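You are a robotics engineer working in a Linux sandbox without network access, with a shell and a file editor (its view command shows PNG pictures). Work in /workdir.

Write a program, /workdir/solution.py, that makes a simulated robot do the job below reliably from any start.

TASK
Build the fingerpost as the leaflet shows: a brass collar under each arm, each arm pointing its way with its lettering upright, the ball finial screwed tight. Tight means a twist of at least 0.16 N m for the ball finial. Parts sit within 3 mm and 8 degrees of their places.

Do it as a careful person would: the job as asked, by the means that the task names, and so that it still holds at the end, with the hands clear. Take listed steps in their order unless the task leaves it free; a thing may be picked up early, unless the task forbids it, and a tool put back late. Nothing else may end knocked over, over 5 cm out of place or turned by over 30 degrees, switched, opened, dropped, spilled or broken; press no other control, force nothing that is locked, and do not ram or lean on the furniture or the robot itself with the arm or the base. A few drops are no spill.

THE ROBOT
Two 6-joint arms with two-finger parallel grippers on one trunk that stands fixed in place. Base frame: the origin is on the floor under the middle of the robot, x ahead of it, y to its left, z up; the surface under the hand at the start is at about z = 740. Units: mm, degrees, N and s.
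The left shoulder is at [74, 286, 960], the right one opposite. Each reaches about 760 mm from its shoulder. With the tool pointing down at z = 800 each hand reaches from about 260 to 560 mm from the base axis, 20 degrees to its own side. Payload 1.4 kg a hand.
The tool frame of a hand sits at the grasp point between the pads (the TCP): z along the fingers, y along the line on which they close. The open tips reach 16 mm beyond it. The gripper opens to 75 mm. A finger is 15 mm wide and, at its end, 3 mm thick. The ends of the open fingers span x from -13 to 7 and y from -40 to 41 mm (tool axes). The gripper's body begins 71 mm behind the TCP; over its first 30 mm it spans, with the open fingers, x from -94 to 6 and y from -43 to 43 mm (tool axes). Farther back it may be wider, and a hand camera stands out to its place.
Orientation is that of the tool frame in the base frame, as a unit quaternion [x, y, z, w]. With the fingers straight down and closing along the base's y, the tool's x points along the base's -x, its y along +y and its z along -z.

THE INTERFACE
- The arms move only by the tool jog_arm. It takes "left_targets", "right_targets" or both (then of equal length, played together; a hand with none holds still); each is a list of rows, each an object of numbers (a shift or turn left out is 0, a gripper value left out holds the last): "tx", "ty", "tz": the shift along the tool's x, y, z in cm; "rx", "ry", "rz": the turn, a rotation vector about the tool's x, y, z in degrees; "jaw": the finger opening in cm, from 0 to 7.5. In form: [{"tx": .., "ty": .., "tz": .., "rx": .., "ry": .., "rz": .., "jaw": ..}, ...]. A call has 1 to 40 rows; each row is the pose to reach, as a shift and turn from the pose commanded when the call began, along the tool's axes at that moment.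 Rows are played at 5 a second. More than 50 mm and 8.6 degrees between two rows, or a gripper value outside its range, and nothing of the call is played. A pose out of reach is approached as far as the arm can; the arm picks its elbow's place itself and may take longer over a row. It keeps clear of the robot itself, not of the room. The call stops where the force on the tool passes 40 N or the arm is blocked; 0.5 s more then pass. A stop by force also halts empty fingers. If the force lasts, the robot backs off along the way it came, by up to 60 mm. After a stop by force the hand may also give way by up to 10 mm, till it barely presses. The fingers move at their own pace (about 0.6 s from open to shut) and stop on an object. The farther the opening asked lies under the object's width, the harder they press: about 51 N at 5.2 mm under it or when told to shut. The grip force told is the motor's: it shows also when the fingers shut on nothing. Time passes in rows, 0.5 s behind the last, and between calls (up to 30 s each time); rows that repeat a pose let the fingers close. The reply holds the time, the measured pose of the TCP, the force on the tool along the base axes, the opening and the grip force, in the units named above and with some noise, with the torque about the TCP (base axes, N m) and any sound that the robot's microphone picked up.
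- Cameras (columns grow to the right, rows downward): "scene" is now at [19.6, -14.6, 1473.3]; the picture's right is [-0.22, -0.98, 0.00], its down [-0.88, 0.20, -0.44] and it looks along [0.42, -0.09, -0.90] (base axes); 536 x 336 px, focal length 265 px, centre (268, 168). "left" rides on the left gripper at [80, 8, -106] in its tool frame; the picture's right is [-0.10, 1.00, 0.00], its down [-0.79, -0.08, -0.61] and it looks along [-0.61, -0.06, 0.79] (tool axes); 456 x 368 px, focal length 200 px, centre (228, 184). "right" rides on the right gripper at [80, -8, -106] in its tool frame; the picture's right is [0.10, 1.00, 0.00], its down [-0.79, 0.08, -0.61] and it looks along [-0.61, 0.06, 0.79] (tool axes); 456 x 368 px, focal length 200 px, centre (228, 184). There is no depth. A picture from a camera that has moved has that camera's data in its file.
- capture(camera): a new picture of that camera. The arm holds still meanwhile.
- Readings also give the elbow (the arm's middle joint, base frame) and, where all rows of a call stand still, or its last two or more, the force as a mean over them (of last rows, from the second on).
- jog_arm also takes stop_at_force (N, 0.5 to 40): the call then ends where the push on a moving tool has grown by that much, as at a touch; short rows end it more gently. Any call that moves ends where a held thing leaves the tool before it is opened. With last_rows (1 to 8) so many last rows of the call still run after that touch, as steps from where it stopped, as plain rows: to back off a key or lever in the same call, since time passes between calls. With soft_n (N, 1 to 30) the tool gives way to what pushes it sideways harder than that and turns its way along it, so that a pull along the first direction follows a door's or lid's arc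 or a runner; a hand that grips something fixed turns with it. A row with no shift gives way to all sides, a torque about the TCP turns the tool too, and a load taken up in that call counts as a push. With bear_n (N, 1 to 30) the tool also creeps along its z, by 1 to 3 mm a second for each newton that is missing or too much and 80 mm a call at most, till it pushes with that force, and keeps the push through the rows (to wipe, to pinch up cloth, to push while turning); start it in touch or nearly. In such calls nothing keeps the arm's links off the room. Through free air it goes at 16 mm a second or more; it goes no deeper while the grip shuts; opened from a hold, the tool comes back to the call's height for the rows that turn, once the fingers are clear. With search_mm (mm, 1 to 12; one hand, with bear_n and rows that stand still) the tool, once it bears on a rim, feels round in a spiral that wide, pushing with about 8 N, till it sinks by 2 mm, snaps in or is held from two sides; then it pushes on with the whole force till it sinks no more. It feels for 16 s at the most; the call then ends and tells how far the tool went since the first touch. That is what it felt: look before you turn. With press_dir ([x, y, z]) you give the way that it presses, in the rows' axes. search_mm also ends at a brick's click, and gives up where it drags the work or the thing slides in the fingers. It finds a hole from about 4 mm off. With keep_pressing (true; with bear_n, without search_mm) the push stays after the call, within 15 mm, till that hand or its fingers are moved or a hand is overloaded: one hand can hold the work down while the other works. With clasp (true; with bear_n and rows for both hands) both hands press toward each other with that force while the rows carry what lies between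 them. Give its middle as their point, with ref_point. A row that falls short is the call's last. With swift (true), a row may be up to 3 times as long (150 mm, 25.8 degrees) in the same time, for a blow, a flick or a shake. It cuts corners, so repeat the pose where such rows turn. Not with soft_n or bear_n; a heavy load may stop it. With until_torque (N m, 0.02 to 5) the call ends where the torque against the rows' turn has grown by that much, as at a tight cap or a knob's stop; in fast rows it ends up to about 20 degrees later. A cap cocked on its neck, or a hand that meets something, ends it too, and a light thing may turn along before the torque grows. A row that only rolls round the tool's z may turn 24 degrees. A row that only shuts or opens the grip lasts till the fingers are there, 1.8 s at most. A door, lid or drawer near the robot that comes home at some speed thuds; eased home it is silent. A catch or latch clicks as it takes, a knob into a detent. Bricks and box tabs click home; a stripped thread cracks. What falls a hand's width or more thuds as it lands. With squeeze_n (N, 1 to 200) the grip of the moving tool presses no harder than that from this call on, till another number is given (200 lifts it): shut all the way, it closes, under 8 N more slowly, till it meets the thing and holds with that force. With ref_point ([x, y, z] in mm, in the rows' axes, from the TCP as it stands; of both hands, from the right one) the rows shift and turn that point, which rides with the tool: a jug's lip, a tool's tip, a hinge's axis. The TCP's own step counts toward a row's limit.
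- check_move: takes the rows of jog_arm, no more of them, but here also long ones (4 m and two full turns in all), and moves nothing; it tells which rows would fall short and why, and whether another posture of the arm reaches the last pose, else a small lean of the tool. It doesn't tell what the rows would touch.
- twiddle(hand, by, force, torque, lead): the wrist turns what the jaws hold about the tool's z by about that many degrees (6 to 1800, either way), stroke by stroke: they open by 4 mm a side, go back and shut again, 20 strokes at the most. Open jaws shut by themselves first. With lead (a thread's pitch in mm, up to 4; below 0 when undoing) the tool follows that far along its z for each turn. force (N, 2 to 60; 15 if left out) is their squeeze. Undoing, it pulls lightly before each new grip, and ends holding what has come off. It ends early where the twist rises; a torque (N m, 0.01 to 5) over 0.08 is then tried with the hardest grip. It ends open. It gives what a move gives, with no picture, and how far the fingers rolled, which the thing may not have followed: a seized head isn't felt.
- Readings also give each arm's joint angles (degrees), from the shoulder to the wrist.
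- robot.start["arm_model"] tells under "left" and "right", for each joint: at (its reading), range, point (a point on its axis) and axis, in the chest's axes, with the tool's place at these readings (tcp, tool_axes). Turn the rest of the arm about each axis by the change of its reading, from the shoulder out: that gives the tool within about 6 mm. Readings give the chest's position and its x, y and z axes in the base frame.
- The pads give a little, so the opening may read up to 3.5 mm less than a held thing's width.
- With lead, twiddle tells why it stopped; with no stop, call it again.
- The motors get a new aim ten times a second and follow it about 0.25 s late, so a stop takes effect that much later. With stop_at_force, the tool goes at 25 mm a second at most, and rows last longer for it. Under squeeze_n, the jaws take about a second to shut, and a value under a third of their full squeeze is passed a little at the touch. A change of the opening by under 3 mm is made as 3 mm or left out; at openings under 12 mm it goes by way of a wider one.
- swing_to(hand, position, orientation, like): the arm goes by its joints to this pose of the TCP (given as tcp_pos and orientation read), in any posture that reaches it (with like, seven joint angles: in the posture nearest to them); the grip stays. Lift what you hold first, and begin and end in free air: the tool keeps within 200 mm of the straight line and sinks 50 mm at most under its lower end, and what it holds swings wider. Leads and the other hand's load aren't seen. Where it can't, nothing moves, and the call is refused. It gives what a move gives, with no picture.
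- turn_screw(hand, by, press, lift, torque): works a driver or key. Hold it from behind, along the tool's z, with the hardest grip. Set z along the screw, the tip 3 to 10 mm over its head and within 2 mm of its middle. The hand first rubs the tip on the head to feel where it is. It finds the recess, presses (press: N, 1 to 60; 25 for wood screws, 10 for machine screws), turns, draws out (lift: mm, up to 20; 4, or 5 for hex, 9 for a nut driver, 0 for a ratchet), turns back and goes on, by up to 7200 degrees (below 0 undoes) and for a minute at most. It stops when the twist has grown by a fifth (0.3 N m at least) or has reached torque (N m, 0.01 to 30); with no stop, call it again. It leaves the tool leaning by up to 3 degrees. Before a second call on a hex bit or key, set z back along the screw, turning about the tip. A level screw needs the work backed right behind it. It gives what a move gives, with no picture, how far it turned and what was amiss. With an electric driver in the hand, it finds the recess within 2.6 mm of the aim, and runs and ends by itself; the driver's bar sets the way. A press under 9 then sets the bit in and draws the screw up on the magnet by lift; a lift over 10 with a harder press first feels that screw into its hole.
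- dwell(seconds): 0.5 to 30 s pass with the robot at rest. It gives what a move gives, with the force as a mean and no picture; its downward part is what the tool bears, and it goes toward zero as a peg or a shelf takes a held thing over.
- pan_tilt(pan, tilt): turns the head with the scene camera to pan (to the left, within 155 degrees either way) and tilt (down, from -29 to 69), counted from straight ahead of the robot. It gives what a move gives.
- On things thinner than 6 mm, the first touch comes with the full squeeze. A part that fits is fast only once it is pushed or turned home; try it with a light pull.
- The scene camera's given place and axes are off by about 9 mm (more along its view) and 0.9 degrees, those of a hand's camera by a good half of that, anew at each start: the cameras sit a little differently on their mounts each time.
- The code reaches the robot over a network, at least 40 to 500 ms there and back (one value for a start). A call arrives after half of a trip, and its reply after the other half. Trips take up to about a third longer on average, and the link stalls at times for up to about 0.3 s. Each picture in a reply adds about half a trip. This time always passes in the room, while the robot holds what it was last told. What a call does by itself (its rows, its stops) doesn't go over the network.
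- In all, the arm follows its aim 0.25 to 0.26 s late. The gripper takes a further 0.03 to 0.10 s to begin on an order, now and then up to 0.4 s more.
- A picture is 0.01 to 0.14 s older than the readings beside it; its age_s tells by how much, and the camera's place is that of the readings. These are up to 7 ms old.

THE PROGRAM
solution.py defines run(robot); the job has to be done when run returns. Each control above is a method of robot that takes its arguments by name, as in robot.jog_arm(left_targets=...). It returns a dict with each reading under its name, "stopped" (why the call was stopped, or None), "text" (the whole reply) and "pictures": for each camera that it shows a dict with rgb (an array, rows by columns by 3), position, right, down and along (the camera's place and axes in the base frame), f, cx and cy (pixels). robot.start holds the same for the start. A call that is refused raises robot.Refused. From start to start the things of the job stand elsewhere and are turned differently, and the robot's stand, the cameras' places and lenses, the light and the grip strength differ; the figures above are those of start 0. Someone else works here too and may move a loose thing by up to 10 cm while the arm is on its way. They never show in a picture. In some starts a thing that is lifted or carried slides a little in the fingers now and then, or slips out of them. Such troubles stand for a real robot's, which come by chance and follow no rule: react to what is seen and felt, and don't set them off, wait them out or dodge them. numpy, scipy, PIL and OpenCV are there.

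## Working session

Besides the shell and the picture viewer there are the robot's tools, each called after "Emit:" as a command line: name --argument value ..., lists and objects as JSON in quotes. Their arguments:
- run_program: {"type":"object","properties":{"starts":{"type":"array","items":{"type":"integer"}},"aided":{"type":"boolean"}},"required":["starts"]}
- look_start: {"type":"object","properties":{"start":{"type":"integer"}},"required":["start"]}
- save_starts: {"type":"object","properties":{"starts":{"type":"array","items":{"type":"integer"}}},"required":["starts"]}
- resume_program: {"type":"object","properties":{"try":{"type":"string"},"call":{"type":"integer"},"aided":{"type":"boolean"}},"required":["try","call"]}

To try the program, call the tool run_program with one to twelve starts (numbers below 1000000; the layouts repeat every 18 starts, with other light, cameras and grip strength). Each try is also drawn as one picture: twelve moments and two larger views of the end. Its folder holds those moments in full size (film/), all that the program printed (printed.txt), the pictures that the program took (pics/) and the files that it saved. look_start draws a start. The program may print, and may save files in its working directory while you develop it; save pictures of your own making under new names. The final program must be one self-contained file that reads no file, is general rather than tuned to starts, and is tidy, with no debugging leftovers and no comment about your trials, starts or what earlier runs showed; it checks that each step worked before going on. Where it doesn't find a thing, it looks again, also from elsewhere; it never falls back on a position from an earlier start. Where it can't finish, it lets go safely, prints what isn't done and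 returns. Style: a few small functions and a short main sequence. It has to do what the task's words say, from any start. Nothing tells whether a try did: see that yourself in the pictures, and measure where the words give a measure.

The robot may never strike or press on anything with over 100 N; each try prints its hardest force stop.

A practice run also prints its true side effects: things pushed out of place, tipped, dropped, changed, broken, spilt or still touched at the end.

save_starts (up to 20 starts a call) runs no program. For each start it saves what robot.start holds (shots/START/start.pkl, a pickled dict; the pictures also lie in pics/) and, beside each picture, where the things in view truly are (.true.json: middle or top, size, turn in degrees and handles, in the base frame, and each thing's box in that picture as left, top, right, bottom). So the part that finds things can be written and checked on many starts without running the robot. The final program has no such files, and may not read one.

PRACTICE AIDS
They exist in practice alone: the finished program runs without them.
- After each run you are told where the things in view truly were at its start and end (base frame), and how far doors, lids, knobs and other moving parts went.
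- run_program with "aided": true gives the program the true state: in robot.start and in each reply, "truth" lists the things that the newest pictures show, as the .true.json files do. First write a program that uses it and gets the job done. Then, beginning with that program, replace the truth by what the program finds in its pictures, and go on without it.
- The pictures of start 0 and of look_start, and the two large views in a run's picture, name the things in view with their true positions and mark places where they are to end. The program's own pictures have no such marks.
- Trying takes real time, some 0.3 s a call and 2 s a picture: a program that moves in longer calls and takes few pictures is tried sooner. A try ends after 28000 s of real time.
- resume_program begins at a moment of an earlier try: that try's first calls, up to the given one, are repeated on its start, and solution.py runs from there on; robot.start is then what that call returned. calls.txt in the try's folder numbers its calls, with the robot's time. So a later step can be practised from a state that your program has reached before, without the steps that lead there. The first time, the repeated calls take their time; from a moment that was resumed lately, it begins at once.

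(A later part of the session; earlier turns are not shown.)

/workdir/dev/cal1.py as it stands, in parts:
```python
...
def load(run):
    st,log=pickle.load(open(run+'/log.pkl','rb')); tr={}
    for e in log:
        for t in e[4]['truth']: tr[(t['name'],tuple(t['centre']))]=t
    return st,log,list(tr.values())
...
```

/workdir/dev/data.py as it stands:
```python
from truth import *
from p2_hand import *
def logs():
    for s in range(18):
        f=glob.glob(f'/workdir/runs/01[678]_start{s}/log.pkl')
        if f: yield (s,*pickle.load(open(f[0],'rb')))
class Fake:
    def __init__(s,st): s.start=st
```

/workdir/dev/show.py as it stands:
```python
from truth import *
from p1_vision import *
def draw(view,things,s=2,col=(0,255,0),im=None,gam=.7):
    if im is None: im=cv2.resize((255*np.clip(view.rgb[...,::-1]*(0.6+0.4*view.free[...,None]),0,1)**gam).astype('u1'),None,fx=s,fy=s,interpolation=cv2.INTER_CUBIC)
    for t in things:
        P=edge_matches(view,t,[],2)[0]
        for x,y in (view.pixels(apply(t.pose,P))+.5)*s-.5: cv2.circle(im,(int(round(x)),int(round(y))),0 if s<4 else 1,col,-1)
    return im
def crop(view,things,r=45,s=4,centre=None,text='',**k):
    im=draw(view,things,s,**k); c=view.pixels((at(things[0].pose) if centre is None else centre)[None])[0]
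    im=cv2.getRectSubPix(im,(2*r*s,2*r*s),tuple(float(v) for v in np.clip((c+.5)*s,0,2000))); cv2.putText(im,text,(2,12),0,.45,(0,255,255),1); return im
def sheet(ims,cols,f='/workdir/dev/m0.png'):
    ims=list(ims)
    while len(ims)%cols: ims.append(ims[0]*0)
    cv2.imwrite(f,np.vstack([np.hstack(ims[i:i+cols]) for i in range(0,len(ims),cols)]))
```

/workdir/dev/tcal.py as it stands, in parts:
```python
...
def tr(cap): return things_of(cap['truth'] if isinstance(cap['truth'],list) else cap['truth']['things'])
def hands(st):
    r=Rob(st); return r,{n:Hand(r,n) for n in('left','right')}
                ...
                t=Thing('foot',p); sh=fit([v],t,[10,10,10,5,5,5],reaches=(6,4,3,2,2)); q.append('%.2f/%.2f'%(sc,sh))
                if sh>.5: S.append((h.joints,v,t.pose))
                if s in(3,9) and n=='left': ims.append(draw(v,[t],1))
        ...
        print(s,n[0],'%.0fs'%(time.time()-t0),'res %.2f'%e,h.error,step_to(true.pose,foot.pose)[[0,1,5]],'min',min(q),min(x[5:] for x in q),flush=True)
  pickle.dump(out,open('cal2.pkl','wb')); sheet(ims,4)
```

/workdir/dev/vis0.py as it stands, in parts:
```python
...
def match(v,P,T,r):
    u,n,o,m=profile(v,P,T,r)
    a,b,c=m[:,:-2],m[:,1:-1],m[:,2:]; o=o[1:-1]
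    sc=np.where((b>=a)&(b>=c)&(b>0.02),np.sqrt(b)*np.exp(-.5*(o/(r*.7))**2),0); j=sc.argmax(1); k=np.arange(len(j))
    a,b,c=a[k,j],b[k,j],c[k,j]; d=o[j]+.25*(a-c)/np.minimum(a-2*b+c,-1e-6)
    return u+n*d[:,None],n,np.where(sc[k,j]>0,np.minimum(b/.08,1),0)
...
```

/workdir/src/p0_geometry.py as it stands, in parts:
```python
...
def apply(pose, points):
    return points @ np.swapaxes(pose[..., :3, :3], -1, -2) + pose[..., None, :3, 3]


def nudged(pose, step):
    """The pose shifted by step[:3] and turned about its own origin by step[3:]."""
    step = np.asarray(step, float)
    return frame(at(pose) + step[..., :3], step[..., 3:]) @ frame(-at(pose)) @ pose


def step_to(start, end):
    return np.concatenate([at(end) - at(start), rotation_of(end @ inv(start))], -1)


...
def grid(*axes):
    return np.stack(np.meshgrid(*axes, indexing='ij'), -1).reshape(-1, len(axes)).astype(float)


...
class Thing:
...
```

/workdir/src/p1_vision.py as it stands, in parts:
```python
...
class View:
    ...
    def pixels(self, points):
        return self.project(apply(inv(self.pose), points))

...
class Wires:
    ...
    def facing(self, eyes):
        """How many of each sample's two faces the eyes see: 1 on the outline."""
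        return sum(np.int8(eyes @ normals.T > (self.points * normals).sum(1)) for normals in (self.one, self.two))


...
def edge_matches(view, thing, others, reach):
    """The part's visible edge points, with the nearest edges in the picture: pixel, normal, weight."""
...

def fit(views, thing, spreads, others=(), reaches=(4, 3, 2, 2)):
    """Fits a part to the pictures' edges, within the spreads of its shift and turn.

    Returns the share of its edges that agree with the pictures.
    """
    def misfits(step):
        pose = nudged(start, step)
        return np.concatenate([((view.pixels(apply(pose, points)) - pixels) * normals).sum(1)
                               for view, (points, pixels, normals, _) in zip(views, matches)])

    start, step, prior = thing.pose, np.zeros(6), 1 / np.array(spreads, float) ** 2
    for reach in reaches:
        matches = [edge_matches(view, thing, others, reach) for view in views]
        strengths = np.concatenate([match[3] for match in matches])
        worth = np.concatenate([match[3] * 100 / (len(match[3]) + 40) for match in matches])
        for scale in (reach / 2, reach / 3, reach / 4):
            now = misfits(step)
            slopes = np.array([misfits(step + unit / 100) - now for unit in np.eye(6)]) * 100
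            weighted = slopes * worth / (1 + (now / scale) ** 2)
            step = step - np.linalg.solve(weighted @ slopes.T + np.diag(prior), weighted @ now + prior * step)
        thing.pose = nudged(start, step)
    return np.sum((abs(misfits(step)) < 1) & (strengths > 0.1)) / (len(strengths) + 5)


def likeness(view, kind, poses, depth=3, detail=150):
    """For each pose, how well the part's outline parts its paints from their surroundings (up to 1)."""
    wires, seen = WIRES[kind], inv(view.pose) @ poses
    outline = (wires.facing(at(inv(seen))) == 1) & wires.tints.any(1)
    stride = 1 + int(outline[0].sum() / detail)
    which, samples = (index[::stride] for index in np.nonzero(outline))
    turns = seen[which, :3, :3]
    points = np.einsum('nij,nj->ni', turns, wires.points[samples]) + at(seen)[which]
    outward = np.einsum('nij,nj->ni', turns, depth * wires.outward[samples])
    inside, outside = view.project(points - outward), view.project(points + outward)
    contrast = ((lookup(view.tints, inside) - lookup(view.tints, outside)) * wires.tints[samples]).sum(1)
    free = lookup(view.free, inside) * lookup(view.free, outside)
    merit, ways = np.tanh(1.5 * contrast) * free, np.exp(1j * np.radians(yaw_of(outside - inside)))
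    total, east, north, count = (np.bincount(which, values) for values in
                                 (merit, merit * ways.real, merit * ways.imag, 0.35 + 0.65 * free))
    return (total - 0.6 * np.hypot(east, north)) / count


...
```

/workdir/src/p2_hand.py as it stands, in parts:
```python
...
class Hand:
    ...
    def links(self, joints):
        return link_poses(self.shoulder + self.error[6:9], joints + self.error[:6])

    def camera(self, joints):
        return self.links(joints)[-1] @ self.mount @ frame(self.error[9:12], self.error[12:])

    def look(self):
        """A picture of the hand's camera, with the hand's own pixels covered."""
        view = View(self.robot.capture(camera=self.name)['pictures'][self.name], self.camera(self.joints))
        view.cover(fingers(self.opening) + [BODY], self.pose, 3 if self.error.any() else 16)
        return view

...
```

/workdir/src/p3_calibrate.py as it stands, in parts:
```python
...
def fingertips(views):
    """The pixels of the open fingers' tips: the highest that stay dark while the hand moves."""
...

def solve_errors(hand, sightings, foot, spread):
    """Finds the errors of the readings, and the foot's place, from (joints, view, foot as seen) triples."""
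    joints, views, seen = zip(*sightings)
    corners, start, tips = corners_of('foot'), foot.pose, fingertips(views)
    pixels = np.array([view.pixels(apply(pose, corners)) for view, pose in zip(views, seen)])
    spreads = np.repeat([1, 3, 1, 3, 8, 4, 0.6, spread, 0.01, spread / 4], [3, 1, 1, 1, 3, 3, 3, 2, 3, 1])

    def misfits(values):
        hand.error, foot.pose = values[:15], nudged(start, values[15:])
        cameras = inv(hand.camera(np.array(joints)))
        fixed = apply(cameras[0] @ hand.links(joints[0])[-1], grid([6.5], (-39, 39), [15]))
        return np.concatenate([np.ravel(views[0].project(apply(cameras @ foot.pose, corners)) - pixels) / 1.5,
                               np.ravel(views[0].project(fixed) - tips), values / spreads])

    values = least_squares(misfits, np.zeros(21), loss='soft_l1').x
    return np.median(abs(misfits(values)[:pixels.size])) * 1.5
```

View /workdir/dev/m0.png

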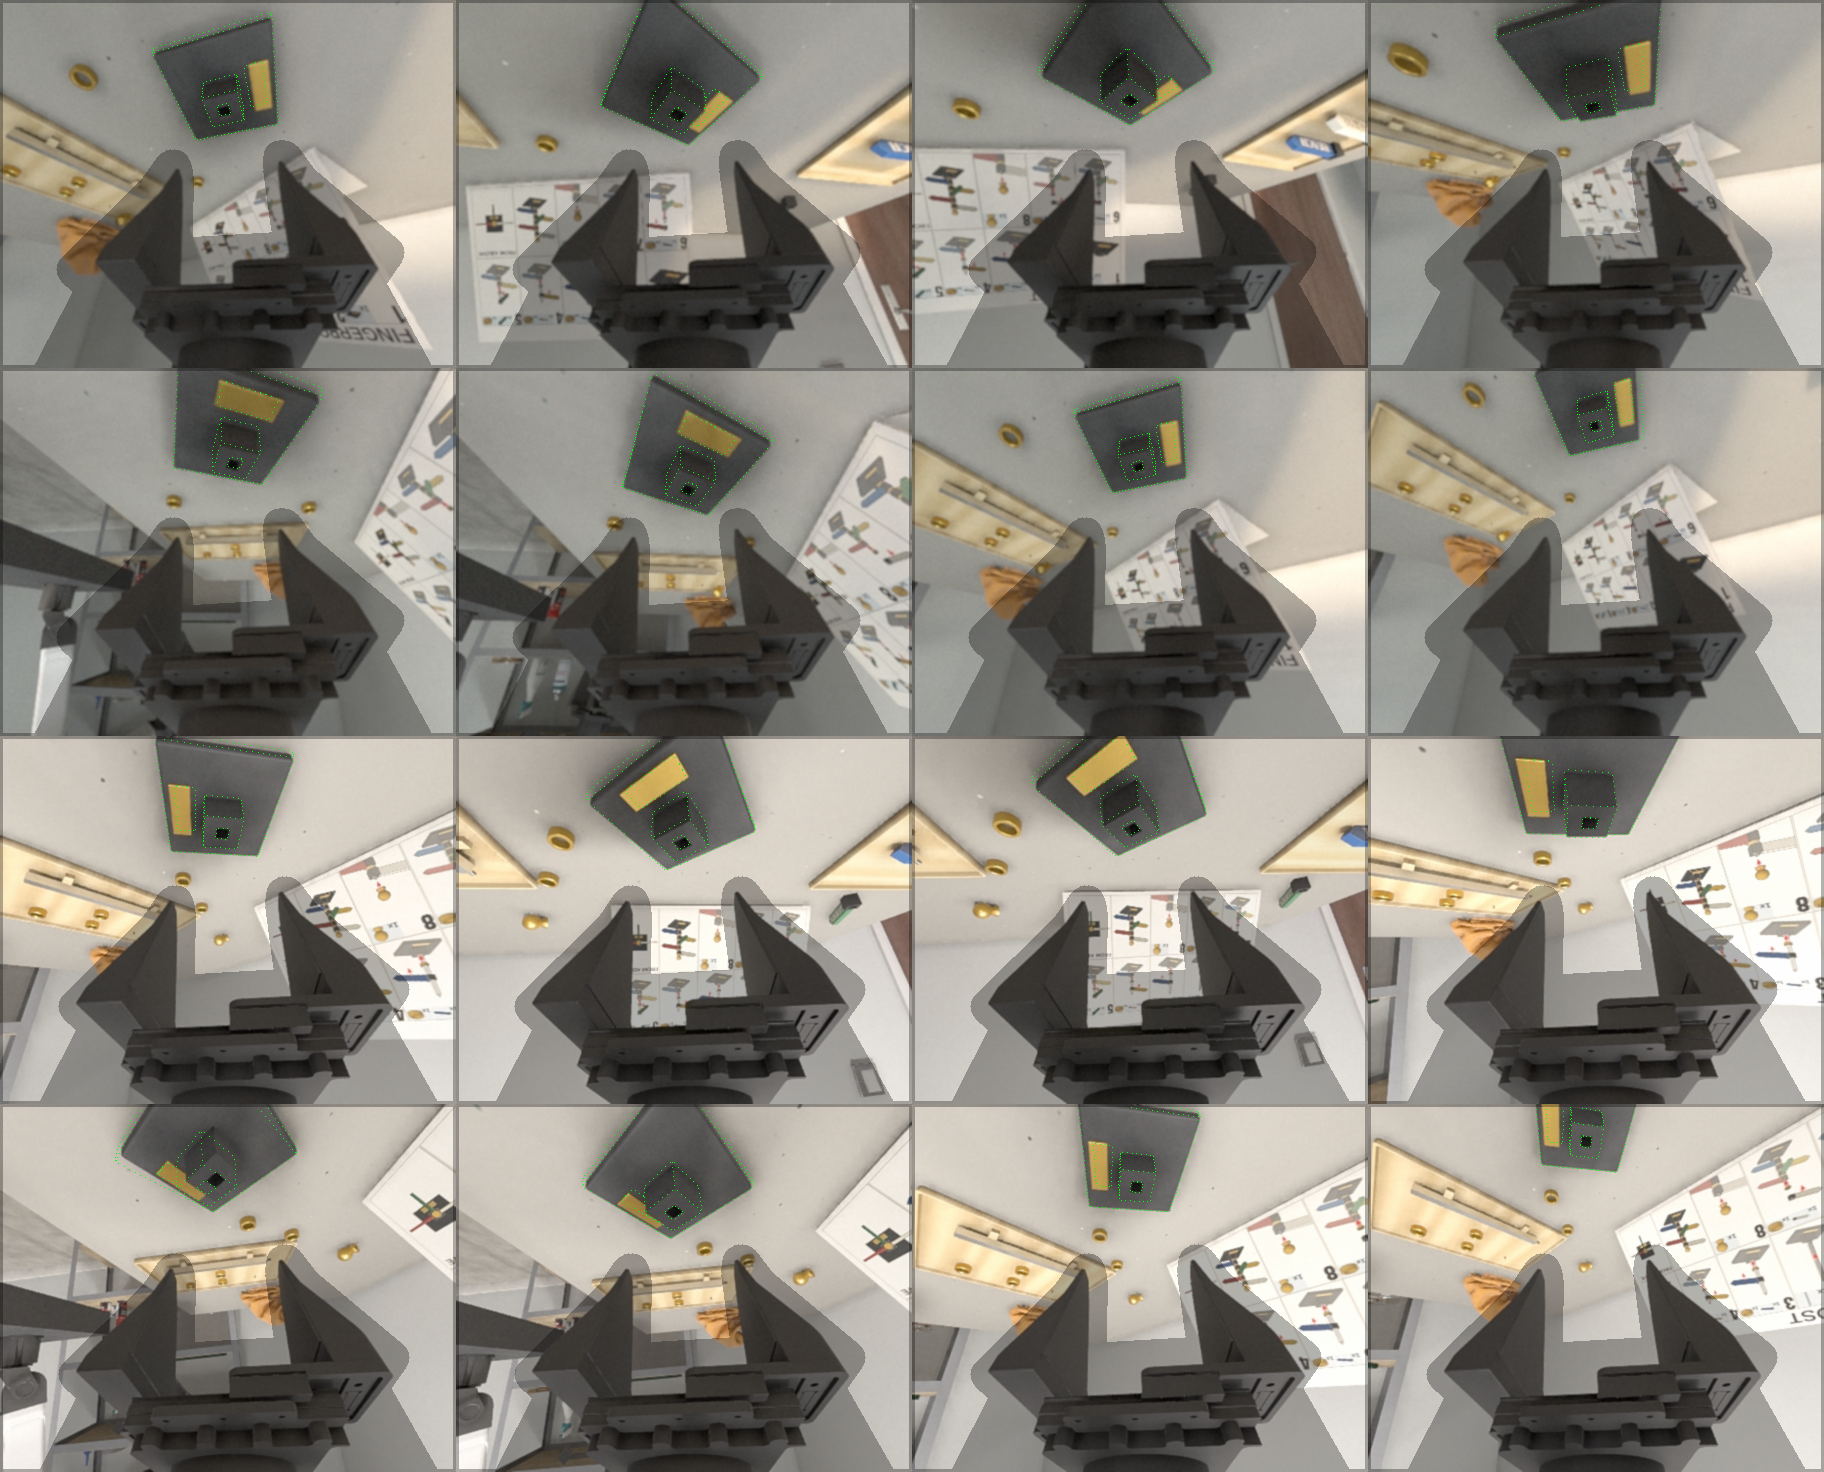

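```bash
cd /workdir/dev; export OMP_NUM_THREADS=1; cat > t.py <<'E'
from tcal import *
ims=[]; D={}
for s,st,log in logs():
    r,H=hands(st); T=tr(log[0][3]); true=[t for t in T if t.kind=='foot'][0]
    for n in('right','left'):
        h=H[n]; S=[]
        for c,tag,rd,cap in log:
            if c==n and tag[0]=='cal':
                h.reading=rd; r.cap=cap; v=h.look(); S.append(v)
        tips=fingertips(S); nom=v.pixels(apply(h.pose,grid([6.5],(-39,39),[15])))
        print(s,n[0],len(S),(tips-nom).ravel(),'open %.1f'%h.opening,v.focal,end=' | ' if n=='right' else '\n')
        im=np.percentile([v.rgb/np.median(v.rgb[:130]) for v in S],80,axis=0)[120:200,140:320]; im=cv2.resize((im*150).clip(0,255).astype('u1'),None,fx=2,fy=2)
        for t in tips: cv2.circle(im,(int((t[0]-140)*2+1),int((t[1]-120)*2+1)),2,(0,255,0),-1)
        cv2.putText(im,f'{s}{n[0]}',(2,12),0,.5,(0,0,255),1); ims.append(im)
sheet(ims,5)
E
python t.py
```

```text
0 r 8 [-0.2  9.9  0.6 10.7] open 75.0 200.4 | 0 l 8 [-5.5  3.6 -5.9  5.2] open 75.0 200.4
1 r 8 [2.6 5.3 6.5 5. ] open 74.9 200.4 | 1 l 8 [-4.8  0.1 -8.9  0.6] open 74.9 200.4
2 r 8 [ 5.1 -6.8  3.  -7.3] open 75.0 200.4 | 2 l 8 [-0.5 -0.7  4.1 -1.4] open 75.0 200.4
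3 r 8 [-6.8 -3.9 -0.6 -3. ] open 74.9 200.4 | 3 l 8 [ 5.5  3.3 -1.8  5.7] open 74.9 200.4
4 r 8 [-5.4 -4.2 -3.9 -3.4] open 74.9 200.4 | 4 l 8 [ 7.4 -0.   8.4 -0.7] open 74.9 200.4
5 r 8 [-2.4  0.7 -2.4  2.3] open 75.0 200.4 | 5 l 8 [12.8  2.9 13.8  3. ] open 75.0 200.4
6 r 8 [-4.5 -1.6  3.3 -1. ] open 75.0 200.4 | 6 l 8 [ 4.6 10.7  2.7 11.1] open 75.0 200.4
7 r 8 [ -5.3 -11.3   1.  -10.5] open 75.1 200.4 | 7 l 8 [ 5.6  4.9 -0.4  6.5] open 75.1 200.4
9 r 8 [4.6 4.6 5.6 3.4] open 75.0 200.4 | 9 l 8 [-3.  -1.  -3.1 -0.7] open 75.0 200.4
10 r 8 [-2.5  6.5 -4.9  6. ] open 74.9 200.4 | 10 l 8 [5.5 1.7 1.6 1.8] open 74.9 200.4
11 r 8 [ 0.3 -3.8  5.  -3.2] open 75.0 200.4 | 11 l 8 [-7.6  4.5 -6.   4.9] open 75.0 200.4
12 r 8 [3.6 1.7 1.3 1.3] open 74.9 200.4 | 12 l 8 [ 2.5  3.3 -5.   3.5] open 74.9 200.4
13 r 8 [-12.2   1.8  -6.9   1.5] open 75.0 200.4 | 13 l 8 [-4.6 -3.4  0.9 -4. ] open 75.0 200.4
14 r 8 [-3.9  6.4 -0.2  6.1] open 75.1 200.4 | 14 l 8 [-4.7 -7.4  1.1 -8.1] open 75.1 200.4
15 r 8 [-6.  -0.7 -5.  -2. ] open 74.9 200.4 | 15 l 8 [-1.  10.8  1.6 10.2] open 74.9 200.4
16 r 8 [ 5.1 -4.1  9.  -4.3] open 74.9 200.4 | 16 l 8 [-1.   3.8  1.3  3.1] open 74.9 200.4
17 r 8 [-5.5 -1.1 -4.1 -1.4] open 75.1 200.4 | 17 l 8 [-1.5 -4.2 11.6 -4.9] open 75.1 200.4
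```

View /workdir/dev/m0.png

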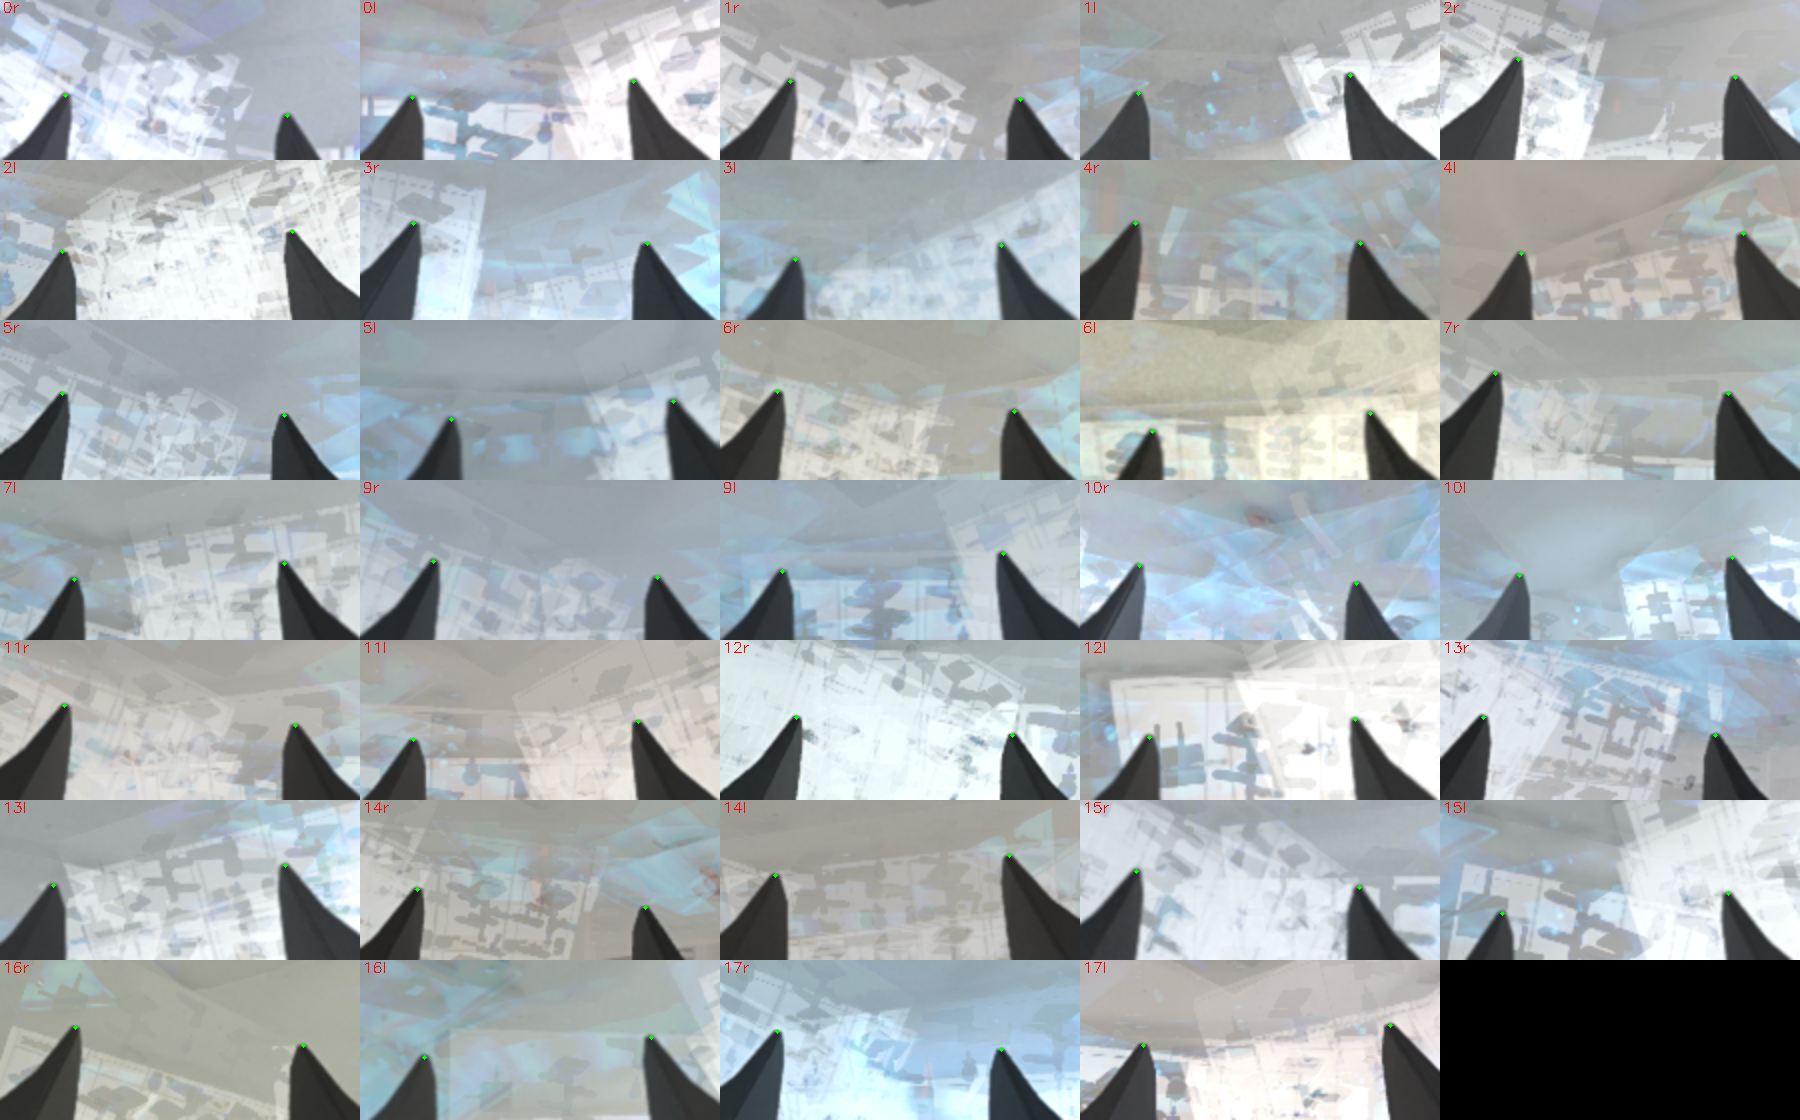

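```bash
cd /workdir/src; export OMP_NUM_THREADS=1
python - <<'E'
s=open('p1_vision.py').read()
a=s.index('def fit('); b=s.index('def likeness(')
s=s[:a]+'''def edge_misfits(views, matches, pose):
    return np.concatenate([((view.pixels(apply(pose, points)) - pixels) * normals).sum(1)
                           for view, (points, pixels, normals, _) in zip(views, matches)])


def solve(misfits, worth, values, spreads, scales):
    """Gauss-Newton steps with a normal prior on the values; misfits beyond the scale count less and less."""
    prior = 1 / np.array(spreads, float) ** 2
    for scale in scales:
        now = misfits(values)
        slopes = np.array([misfits(values + unit / 100) - now for unit in np.eye(len(values))]) * 100
        weighted = slopes * worth / (1 + (now / scale) ** 2)
        values = values - np.linalg.solve(weighted @ slopes.T + np.diag(prior), weighted @ now + prior * values)
    return values


def fit(views, thing, spreads, others=(), reaches=(4, 3, 2, 2)):
    """Fits a part to the pictures' edges within the spreads of its shift and turn; gives the share that agree."""
    start, step = thing.pose, np.zeros(6)
    for reach in reaches:
        matches = [edge_matches(view, thing, others, reach) for view in views]
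        worth = np.concatenate([match[3] * 100 / (len(match[3]) + 40) for match in matches])
        step = solve(lambda step: edge_misfits(views, matches, nudged(start, step)),
                     worth, step, spreads, reach / np.array([2, 3, 4]))
        thing.pose = nudged(start, step)
    strong = np.concatenate([match[3] > 0.1 for match in matches])
    return np.sum(strong & (abs(edge_misfits(views, matches, thing.pose)) < 1)) / (len(strong) + 5)


'''+s[b:]
open('p1_vision.py','w').write(s)
s=open('p3_calibrate.py').read()
a=s.index('def solve_errors(')
s=s[:a]+'''def solve_errors(hand, sightings, foot, spread):
    """Finds the errors of the readings, and the foot's place, from (joints, view, foot as seen) triples."""
    joints, views, seen = zip(*sightings)
    start, tips, values = foot.pose, fingertips(views), np.zeros(21)
    spreads = np.repeat([1, 2.5, 1.5, 2.5, 6, 4, 0.4, spread, 0.01, spread / 4], [3, 1, 1, 1, 3, 3, 3, 2, 3, 1])

    def misfits(values):
        hand.error, foot.pose = values[:15], nudged(start, values[15:])
        for view, pose in zip(views, hand.camera(np.array(joints))):
            view.pose = pose
        fixed = views[0].pixels(apply(hand.links(joints[0])[-1], grid([6.5], (-39, 39), [15])))
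        return np.append(edge_misfits(views, matches, foot.pose), fixed - tips)

    for scales in ((30, 15, 8, 4, 2), (2, 1.5), (1.5, 1.5)):
        matches = [edge_matches(view, part, (), 3) for view, part in zip(views, seen)]
        worth = np.concatenate([match[3] * 12 / (len(match[3]) + 40) for match in matches] + [[2] * 4])
        values = solve(misfits, worth, values, spreads, scales)
        left_over, seen = misfits(values), [foot] * len(views)
    return np.median(abs(left_over))
'''
open('p3_calibrate.py','w').write(s)
E
cd ../dev; sed -i 's/S.append((h.joints,v,t.pose))/S.append((h.joints,v,t))/; s/if sh>.5:/if sh>.35:/; s/foot=Thing(.foot.,nudged(true.pose,\[8,-8,0,0,0,3\]))/foot=Thing("foot",true.pose)/; s/((.right.,15),(.left.,.5))/(("right",float(sys.argv[1])),("left",.3))/' tcal.py; sed -i "s/^  pickle.dump(out,open('cal2.pkl','wb')); sheet(ims,4)/  pickle.dump(out,open('cal2.pkl','wb')); E=np.array([v[0] for v in out.values()]); print(E.mean(0),E.std(0),sep='\\\\n')/" tcal.py;  python tcal.py 0.3
```

```text
0 r 2s res 0.51 [-0.1 -0.3  0.7 -1.9 -0.2 -2.2 -3.6  1.5  3.2  0.9 -5.8  0.3  0.6 -0.3 -0.5] [ 0. -0.  0.] min 0.47/0.77 0.49
0 l 2s res 0.55 [-0.7  0.5 -0.2 -2.   0.2  0.2 -4.   4.7  3.2  4.4 -3.  -0.3  0.  -0.2 -0.4] [ 0. -0.  0.] min 0.46/0.71 0.46
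1 r 2s res 0.77 [-0.   0.2 -0.2  2.8  1.5  2.6  8.3  3.5 -1.6 -3.3 -3.1  4.7  0.4  0.2  0.1] [-0. -0. -0.] min 0.54/0.79 0.52
1 l 2s res 0.42 [-0.3 -0.4  0.9 -0.4 -1.3  0.3  1.7 -1.3  1.6  4.6  0.  -4.1 -0.1  0.1  0. ] [-0. -0. -0.] min 0.42/0.79 0.64
2 r 2s res 0.58 [-0.2 -0.4  1.3  0.5 -0.5 -0.3  7.8  0.6  2.8 -3.4  5.2 -2.   0.   0.1  0.3] [-0. -0. -0.] min 0.44/0.75 0.58
2 l 2s res 0.52 [ -0.3   0.8  -0.1  -3.8  -0.2  -5.1 -13.1   9.    3.7  -1.2  -0.5   4.4  -0.3  -0.1  -0. ] [ 0. -0. -0.] min 0.37/0.77 0.62
3 r 1s res 0.42 [ 0.  -0.   0.4 -0.1  1.6  1.8 -0.1  1.7  1.2  1.4  2.1  5.2  0.2  0.5  0.1] [ 0. -0.  0.] min 0.53/0.49 0.49
3 l 1s res 0.74 [ 0.1 -0.2  0.8  1.5 -0.3 -3.   4.9  0.1  1.7 -0.8 -2.1 -7.2  0.1 -0.2 -0.4] [-0. -0.  0.] min 0.56/0.51 0.51
4 r 2s res 0.66 [ 0.8  0.2  0.7 -3.2  0.2 -2.1 -5.6 -4.   3.5  2.9  1.5  1.6 -0.4  0.1 -0.1] [ 0.  0. -0.] min 0.27/0.75 0.40
4 l 2s res 0.43 [ 0.4 -0.6  0.9  1.5 -0.1 -1.2  8.3 -2.7 -1.3 -4.7  1.2  0.   0.3 -0.3 -0.1] [-0.  0. -0.] min 0.58/0.77 0.52
5 r 1s res 0.55 [-0.4  0.   0.4  1.2 -0.1  0.2  4.6  2.6  0.4  1.1 -0.7  0.   0.2  0.2 -0.1] [-0. -0.  0.] min 0.61/0.80 0.58
5 l 2s res 0.53 [ 0.3 -0.   1.   0.7 -0.6 -0.   6.2 -0.3  3.6 -8.4 -2.6  0.3 -0.2 -0.3 -0.1] [-0. -0.  0.] min 0.57/0.77 0.47
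6 r 2s res 0.82 [-0.4  0.4 -0.1  1.8 -0.   0.4  4.2 -0.6  0.8  0.  -0.2  7.8 -0.   0.   0.1] [-0.  0. -0.] min 0.47/0.44 0.44
6 l 2s res 0.80 [-0.3  0.2  0.2 -0.2  0.3  0.8  3.2 -0.1  1.8 -2.9 -6.5 -2.6  0.3  0.1  0.1] [-0.  0.  0.] min 0.49/0.77 0.51
7 r 1s res 0.65 [-0.9 -0.   0.2  0.7 -1.6  2.5  2.6  1.1  0.6  1.2  5.9  7.4 -0.2  0.   0.1] [-0. -0.  0.] min 0.42/0.88 0.46
7 l 1s res 0.52 [ 0.4 -0.1  1.  -1.8  0.7 -1.2 -4.   0.8  4.6 -2.7 -3.2 -8.3  0.   0.3 -0. ] [ 0. -0. -0.] min 0.53/0.52 0.52
9 r 2s res 0.65 [-0.5 -0.1  0.7  2.1 -0.8 -2.6  9.5  1.5  0.  -4.4 -3.1  1.4 -0.1  0.3  0.4] [-0. -0. -0.] min 0.50/0.56 0.56
9 l 2s res 0.80 [ 0.2 -0.3  0.8 -1.   0.4  2.4 -0.8 -0.1  1.2  1.8  0.   0.7 -0.2  0.1  0. ] [-0. -0. -0.] min 0.48/0.45 0.45
10 r 1s res 0.75 [-0.5  0.   0.8  1.1  0.  -1.   6.4  1.4  2.   1.1 -3.9 -2.8  0.1  0.6  0.2] [-0. -0. -0.] min 0.60/0.76 0.49
10 l 1s res 0.43 [ 1.1 -0.4  1.  -0.2  1.4 -4.1  1.9 -0.6  1.4 -2.7  0.7 -6.1  0.5  0.1 -0. ] [-0. -0. -0.] min 0.59/0.74 0.65
11 r 2s res 0.55 [-0.5 -0.4  0.5  0.2 -0.3 -2.  -0.3  3.6 -0.6 -2.4  1.4  5.6 -0.1  0.2  0.1] [ 0. -0.  0.] min 0.47/0.78 0.67
11 l 2s res 0.57 [-0.8  0.1  0.4  1.3 -3.8 -0.3  3.5 -4.2  1.9  3.7 -2.6  2.1  0.3  0.4  0. ] [-0.  0.  0.] min 0.55/0.65 0.53
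12 r 2s res 0.65 [-0.9  0.2  0.8  0.3 -2.   1.   1.5 -4.9  1.9 -2.2 -1.2 -2.8 -0.2  0.2  0.1] [-0.  0. -0.] min 0.63/0.80 0.69
12 l 2s res 0.69 [ -0.7  -0.5   1.   -0.7  -1.8   5.8  -1.4  -4.    1.2   0.   -1.  -10.2   0.2   0.4   0.3] [-0.  0. -0.] min 0.43/0.77 0.53
13 r 2s res 0.58 [ 0.9  0.2  0.3 -3.3  2.1 -3.5 -9.  -0.6  5.8  5.6 -1.4  5.   0.1  0.3  0.1] [0. 0. 0.] min 0.31/0.56 0.56
13 l 2s res 0.53 [-0.5 -0.9  1.2 -1.2 -1.5  3.9 -0.8 -3.3  1.3  1.3  2.1  6.2  0.1 -0.   0. ] [0. 0. 0.] min 0.47/0.72 0.57
14 r 1s res 0.82 [-0.2  0.5  1.  -1.3 -0.4  1.8 -0.7 -2.6  6.4  0.4 -4.8  4.9 -0.   0.4  0.3] [ 0.  0. -0.] min 0.55/0.79 0.66
14 l 2s res 0.48 [ 0.5  0.3  0.4 -1.4  0.3 -2.3 -4.1 -1.1  5.2  0.7  4.2  5.9 -0.1  0.2 -0. ] [ 0.  0. -0.] min 0.30/0.94 0.65
15 r 2s res 0.80 [-0.8  0.1  0.6  0.5 -0.9  0.5  0.8  0.7  2.1  3.5  0.4  0.3 -0.2  0.1  0.3] [-0. -0.  0.] min 0.51/0.81 0.52
15 l 2s res 0.57 [ -0.6   0.4  -0.6  -2.8  -0.6   1.2 -12.4   2.5   2.8  -1.7  -7.2   2.9   0.1   0.6   0.3] [ 0. -0.  0.] min 0.33/0.78 0.37
16 r 2s res 1.74 [ -0.2   3.3  -4.2  -0.3   0.7  -3.3 -24.6 -26.3  -5.1  -4.7   1.9   4.1  -0.2  -0.    0. ] [ 0.1  0.1 -0. ] min 0.34/0.88 0.45
16 l 2s res 0.72 [-0.3 -0.4  0.2 -1.7 -1.8 -1.  -7.3 -2.  -0.2 -1.2 -1.5  1.9  0.5  0.5  0.2] [ 0.1  0.1 -0. ] min 0.39/0.78 0.54
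17 r 2s res 0.52 [ 0.1  0.   0.3 -2.1  0.   0.5 -6.9 -2.1  2.3  2.3  0.7  0.3 -0.   0.4  0.3] [0. 0. 0.] min 0.42/0.84 0.52
17 l 2s res 0.73 [ 0.5 -0.1  0.5  1.8  1.1 -0.9  6.8  0.2 -1.5 -3.3  2.  13.6  0.3  0.1 -0.1] [0. 0. 0.] min 0.39/0.75 0.60
[-0.1  0.1  0.4 -0.3 -0.2 -0.3 -0.5 -0.7  1.7 -0.4 -0.7  1.2  0.1  0.2  0.1]
[0.5 0.7 0.9 1.7 1.2 2.3 7.1 5.3 2.2 3.1 3.  4.9 0.2 0.2 0.2]
```

```bash
cd /workdir/dev; export OMP_NUM_THREADS=1; cat > t.py <<'E'
from tcal import *
cal=pickle.load(open('cal2.pkl','rb')); R={}; ims=[]; steps=[]
for s,st,log in logs():
    r,H=hands(st)
    for c,tag,rd,cap in log:
        if tag[0]=='cal':
            h=H[c]; h.error=cal[s,c][0]; h.reading=rd; r.cap=cap; v=h.look(); t=Thing('foot',cal[s,c][1])
            if s==16:
                print(c,[at(u.pose) for u in tr(cap) if u.kind=='foot']); continue
            sh=fit([v],t,[3,3,3,1,1,1]); steps.append(step_to(cal[s,c][1],t.pose))
            if s in(0,9,13) and len(ims)<12 and len(steps)%4==0: ims.append(crop(v,[t],r=55,s=4,centre=at(t.pose)+20*Z,text='%.2f'%sh))
            P,px,n,w=edge_matches(v,t,(),3); W=WIRES['foot']
            idx=np.array([norm(W.points-p,axis=1).argmin() for p in P]); u=v.pixels(apply(t.pose,P))
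            # outward displacement in mm along the model's outward normal
            du=((v.pixels(apply(t.pose,P+W.outward[idx]))-u)*n).sum(1); e=((px-u)*n).sum(1); fc=W.facing(at(inv(t.pose)@v.pose))[idx]
            for p,a,b,ww,f,al in zip(P,du,e,w,fc,W.along[idx]):
                m=round(max(abs(p[:2])),1); key=('vert' if abs(al[2])>.9 else round(p[2]),m if not(12<p[2]<12.5 or (p[2]==12 and m not in(60,19))) else 'plate'+('x%d'%p[0] if abs(al[1])>.9 else 'y'),f)
                if ww>.3 and abs(a)>.3: R.setdefault(key,[]).append(b/a)
for k in sorted(R,key=str): print(k,len(R[k]),np.round(np.percentile(R[k],[25,50,75]),2).tolist())
steps=np.array(steps); print(np.percentile(abs(steps),[50,90],axis=0).round(2).tolist())
sheet(ims,4)
E
python t.py
```

```text
Traceback (most recent call last):
  File "/workdir/dev/t.py", line 6, in <module>
    if tag[0]=='cal':
       ~~~^^^
TypeError: 'NoneType' object is not subscriptable
```

View /workdir/dev/m0.png

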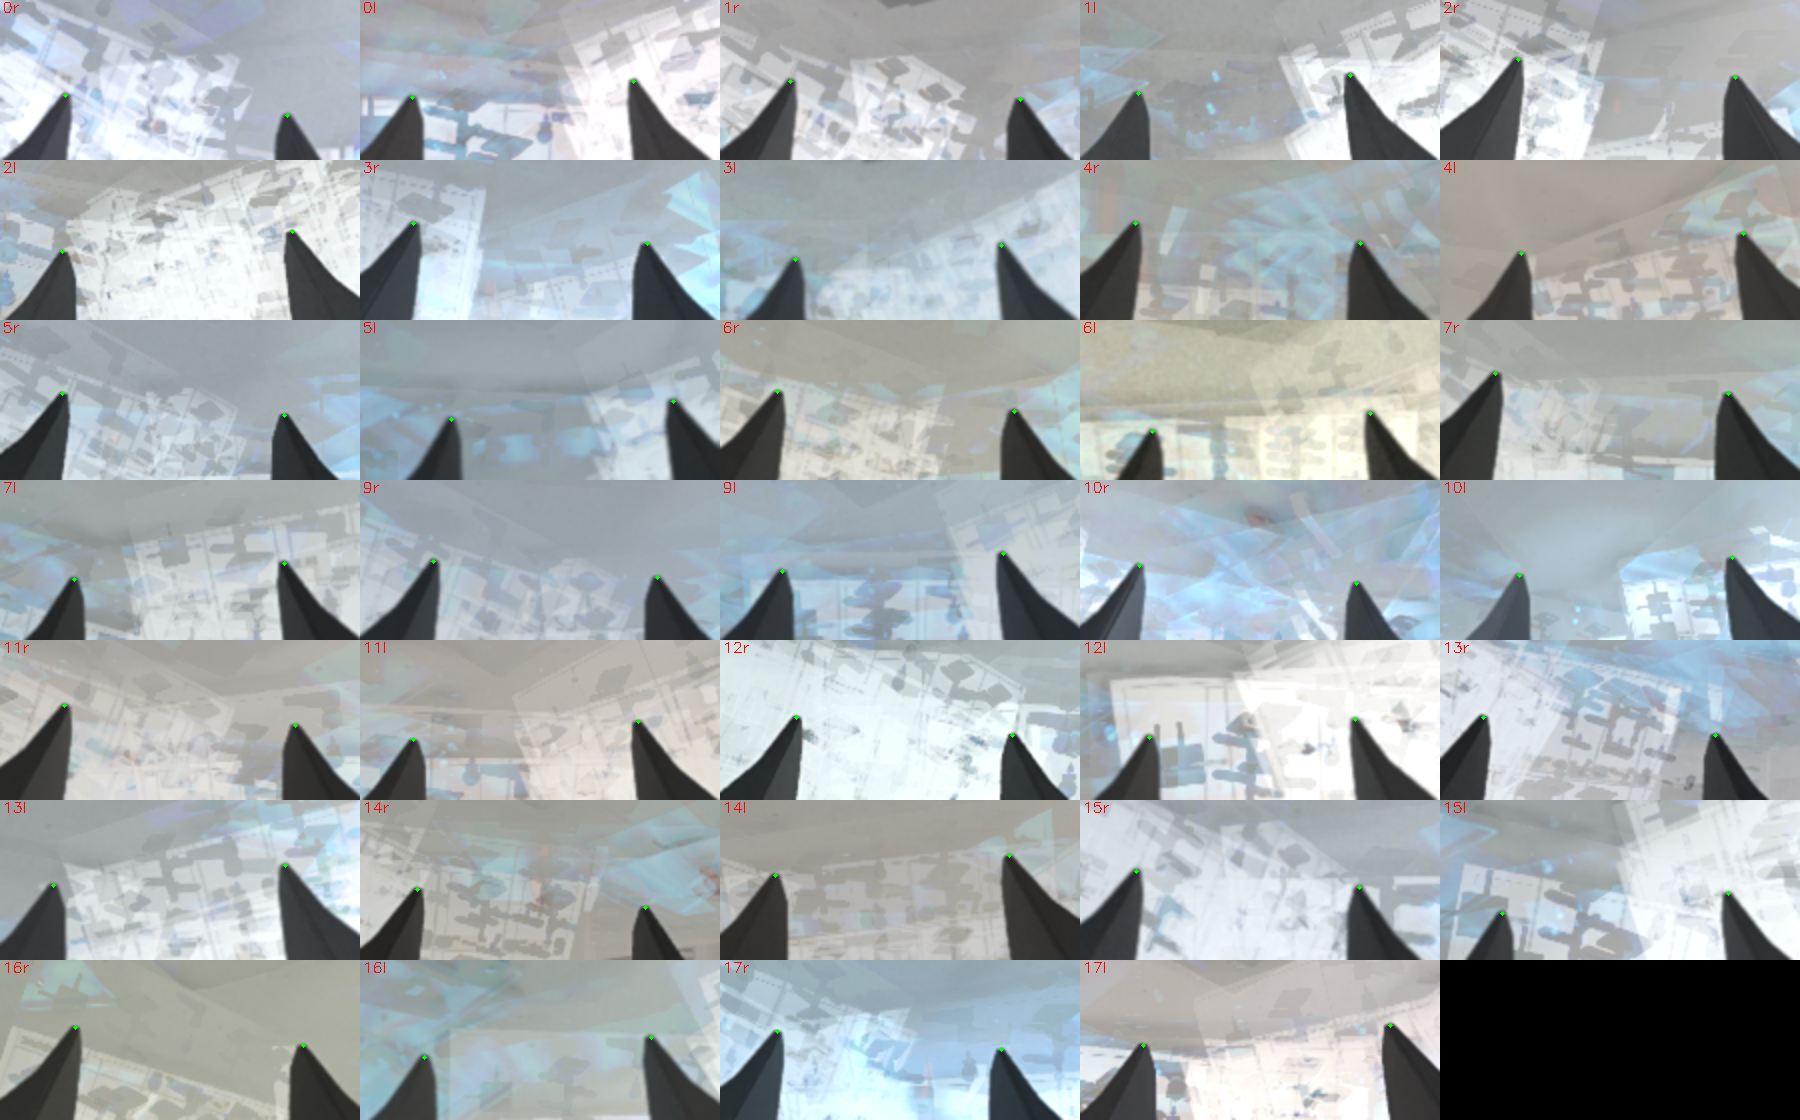

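```bash
cd /workdir/dev; export OMP_NUM_THREADS=1; sed -i "s/if tag\[0\]=='cal':/if tag and tag[0]=='cal':/" t.py; python t.py
```

```text
right [array([462.,  -4., 740.])]
right [array([462.,  -4., 740.])]
right [array([462.,  -4., 740.])]
right [array([462.,  -4., 740.])]
right [array([462.,  -4., 740.])]
right [array([462.,  -4., 740.])]
right [array([462.,  -4., 740.])]
right [array([462.,  -4., 740.])]
left [array([462.,  -4., 740.])]
left [array([462.,  -4., 740.])]
left [array([462.,  -4., 740.])]
left [array([462.,  -4., 740.])]
left [array([462.,  -4., 740.])]
left [array([462.,  -4., 740.])]
left [array([462.,  -4., 740.])]
left [array([462.,  -4., 740.])]
('vert', np.float64(19.0), np.int8(1)) 2098 [-0.12, 0.08, 0.35]
('vert', np.float64(19.0), np.int8(2)) 570 [-0.16, 0.1, 0.75]
('vert', np.float64(60.0), np.int8(1)) 879 [-0.79, -0.38, -0.07]
('vert', np.float64(60.0), np.int8(2)) 2 [0.38, 0.78, 1.18]
(0, np.float64(60.0), np.int8(1)) 3621 [-0.6, -0.29, -0.08]
(12, 'platex28', np.int8(1)) 380 [-0.86, -0.24, 0.3]
(12, 'platex28', np.int8(2)) 84 [1.0, 3.94, 4.8]
(12, 'platex48', np.int8(1)) 399 [-0.92, 0.04, 0.5]
(12, 'platex48', np.int8(2)) 241 [0.37, 0.96, 2.56]
(12, 'platey', np.int8(1)) 837 [0.27, 1.73, 2.88]
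(12, 'platey', np.int8(2)) 484 [2.78, 3.85, 4.54]
(12, np.float64(19.0), np.int8(1)) 1849 [-0.99, -0.62, -0.38]
(12, np.float64(60.0), np.int8(1)) 14133 [-0.12, 0.01, 0.14]
(12, np.float64(60.0), np.int8(2)) 4195 [-0.21, 0.37, 1.09]
(44, np.float64(19.0), np.int8(1)) 2228 [-0.04, 0.14, 0.43]
(44, np.float64(19.0), np.int8(2)) 1665 [-0.15, 0.09, 0.48]
(44, np.float64(6.5), np.int8(1)) 3029 [-0.44, -0.07, 0.14]
(44, np.float64(6.5), np.int8(2)) 818 [-0.19, 0.04, 0.33]
[[0.52, 0.61, 0.78, 0.28, 0.22, 0.18], [1.56, 1.82, 1.8, 0.71, 0.53, 0.41]]
```

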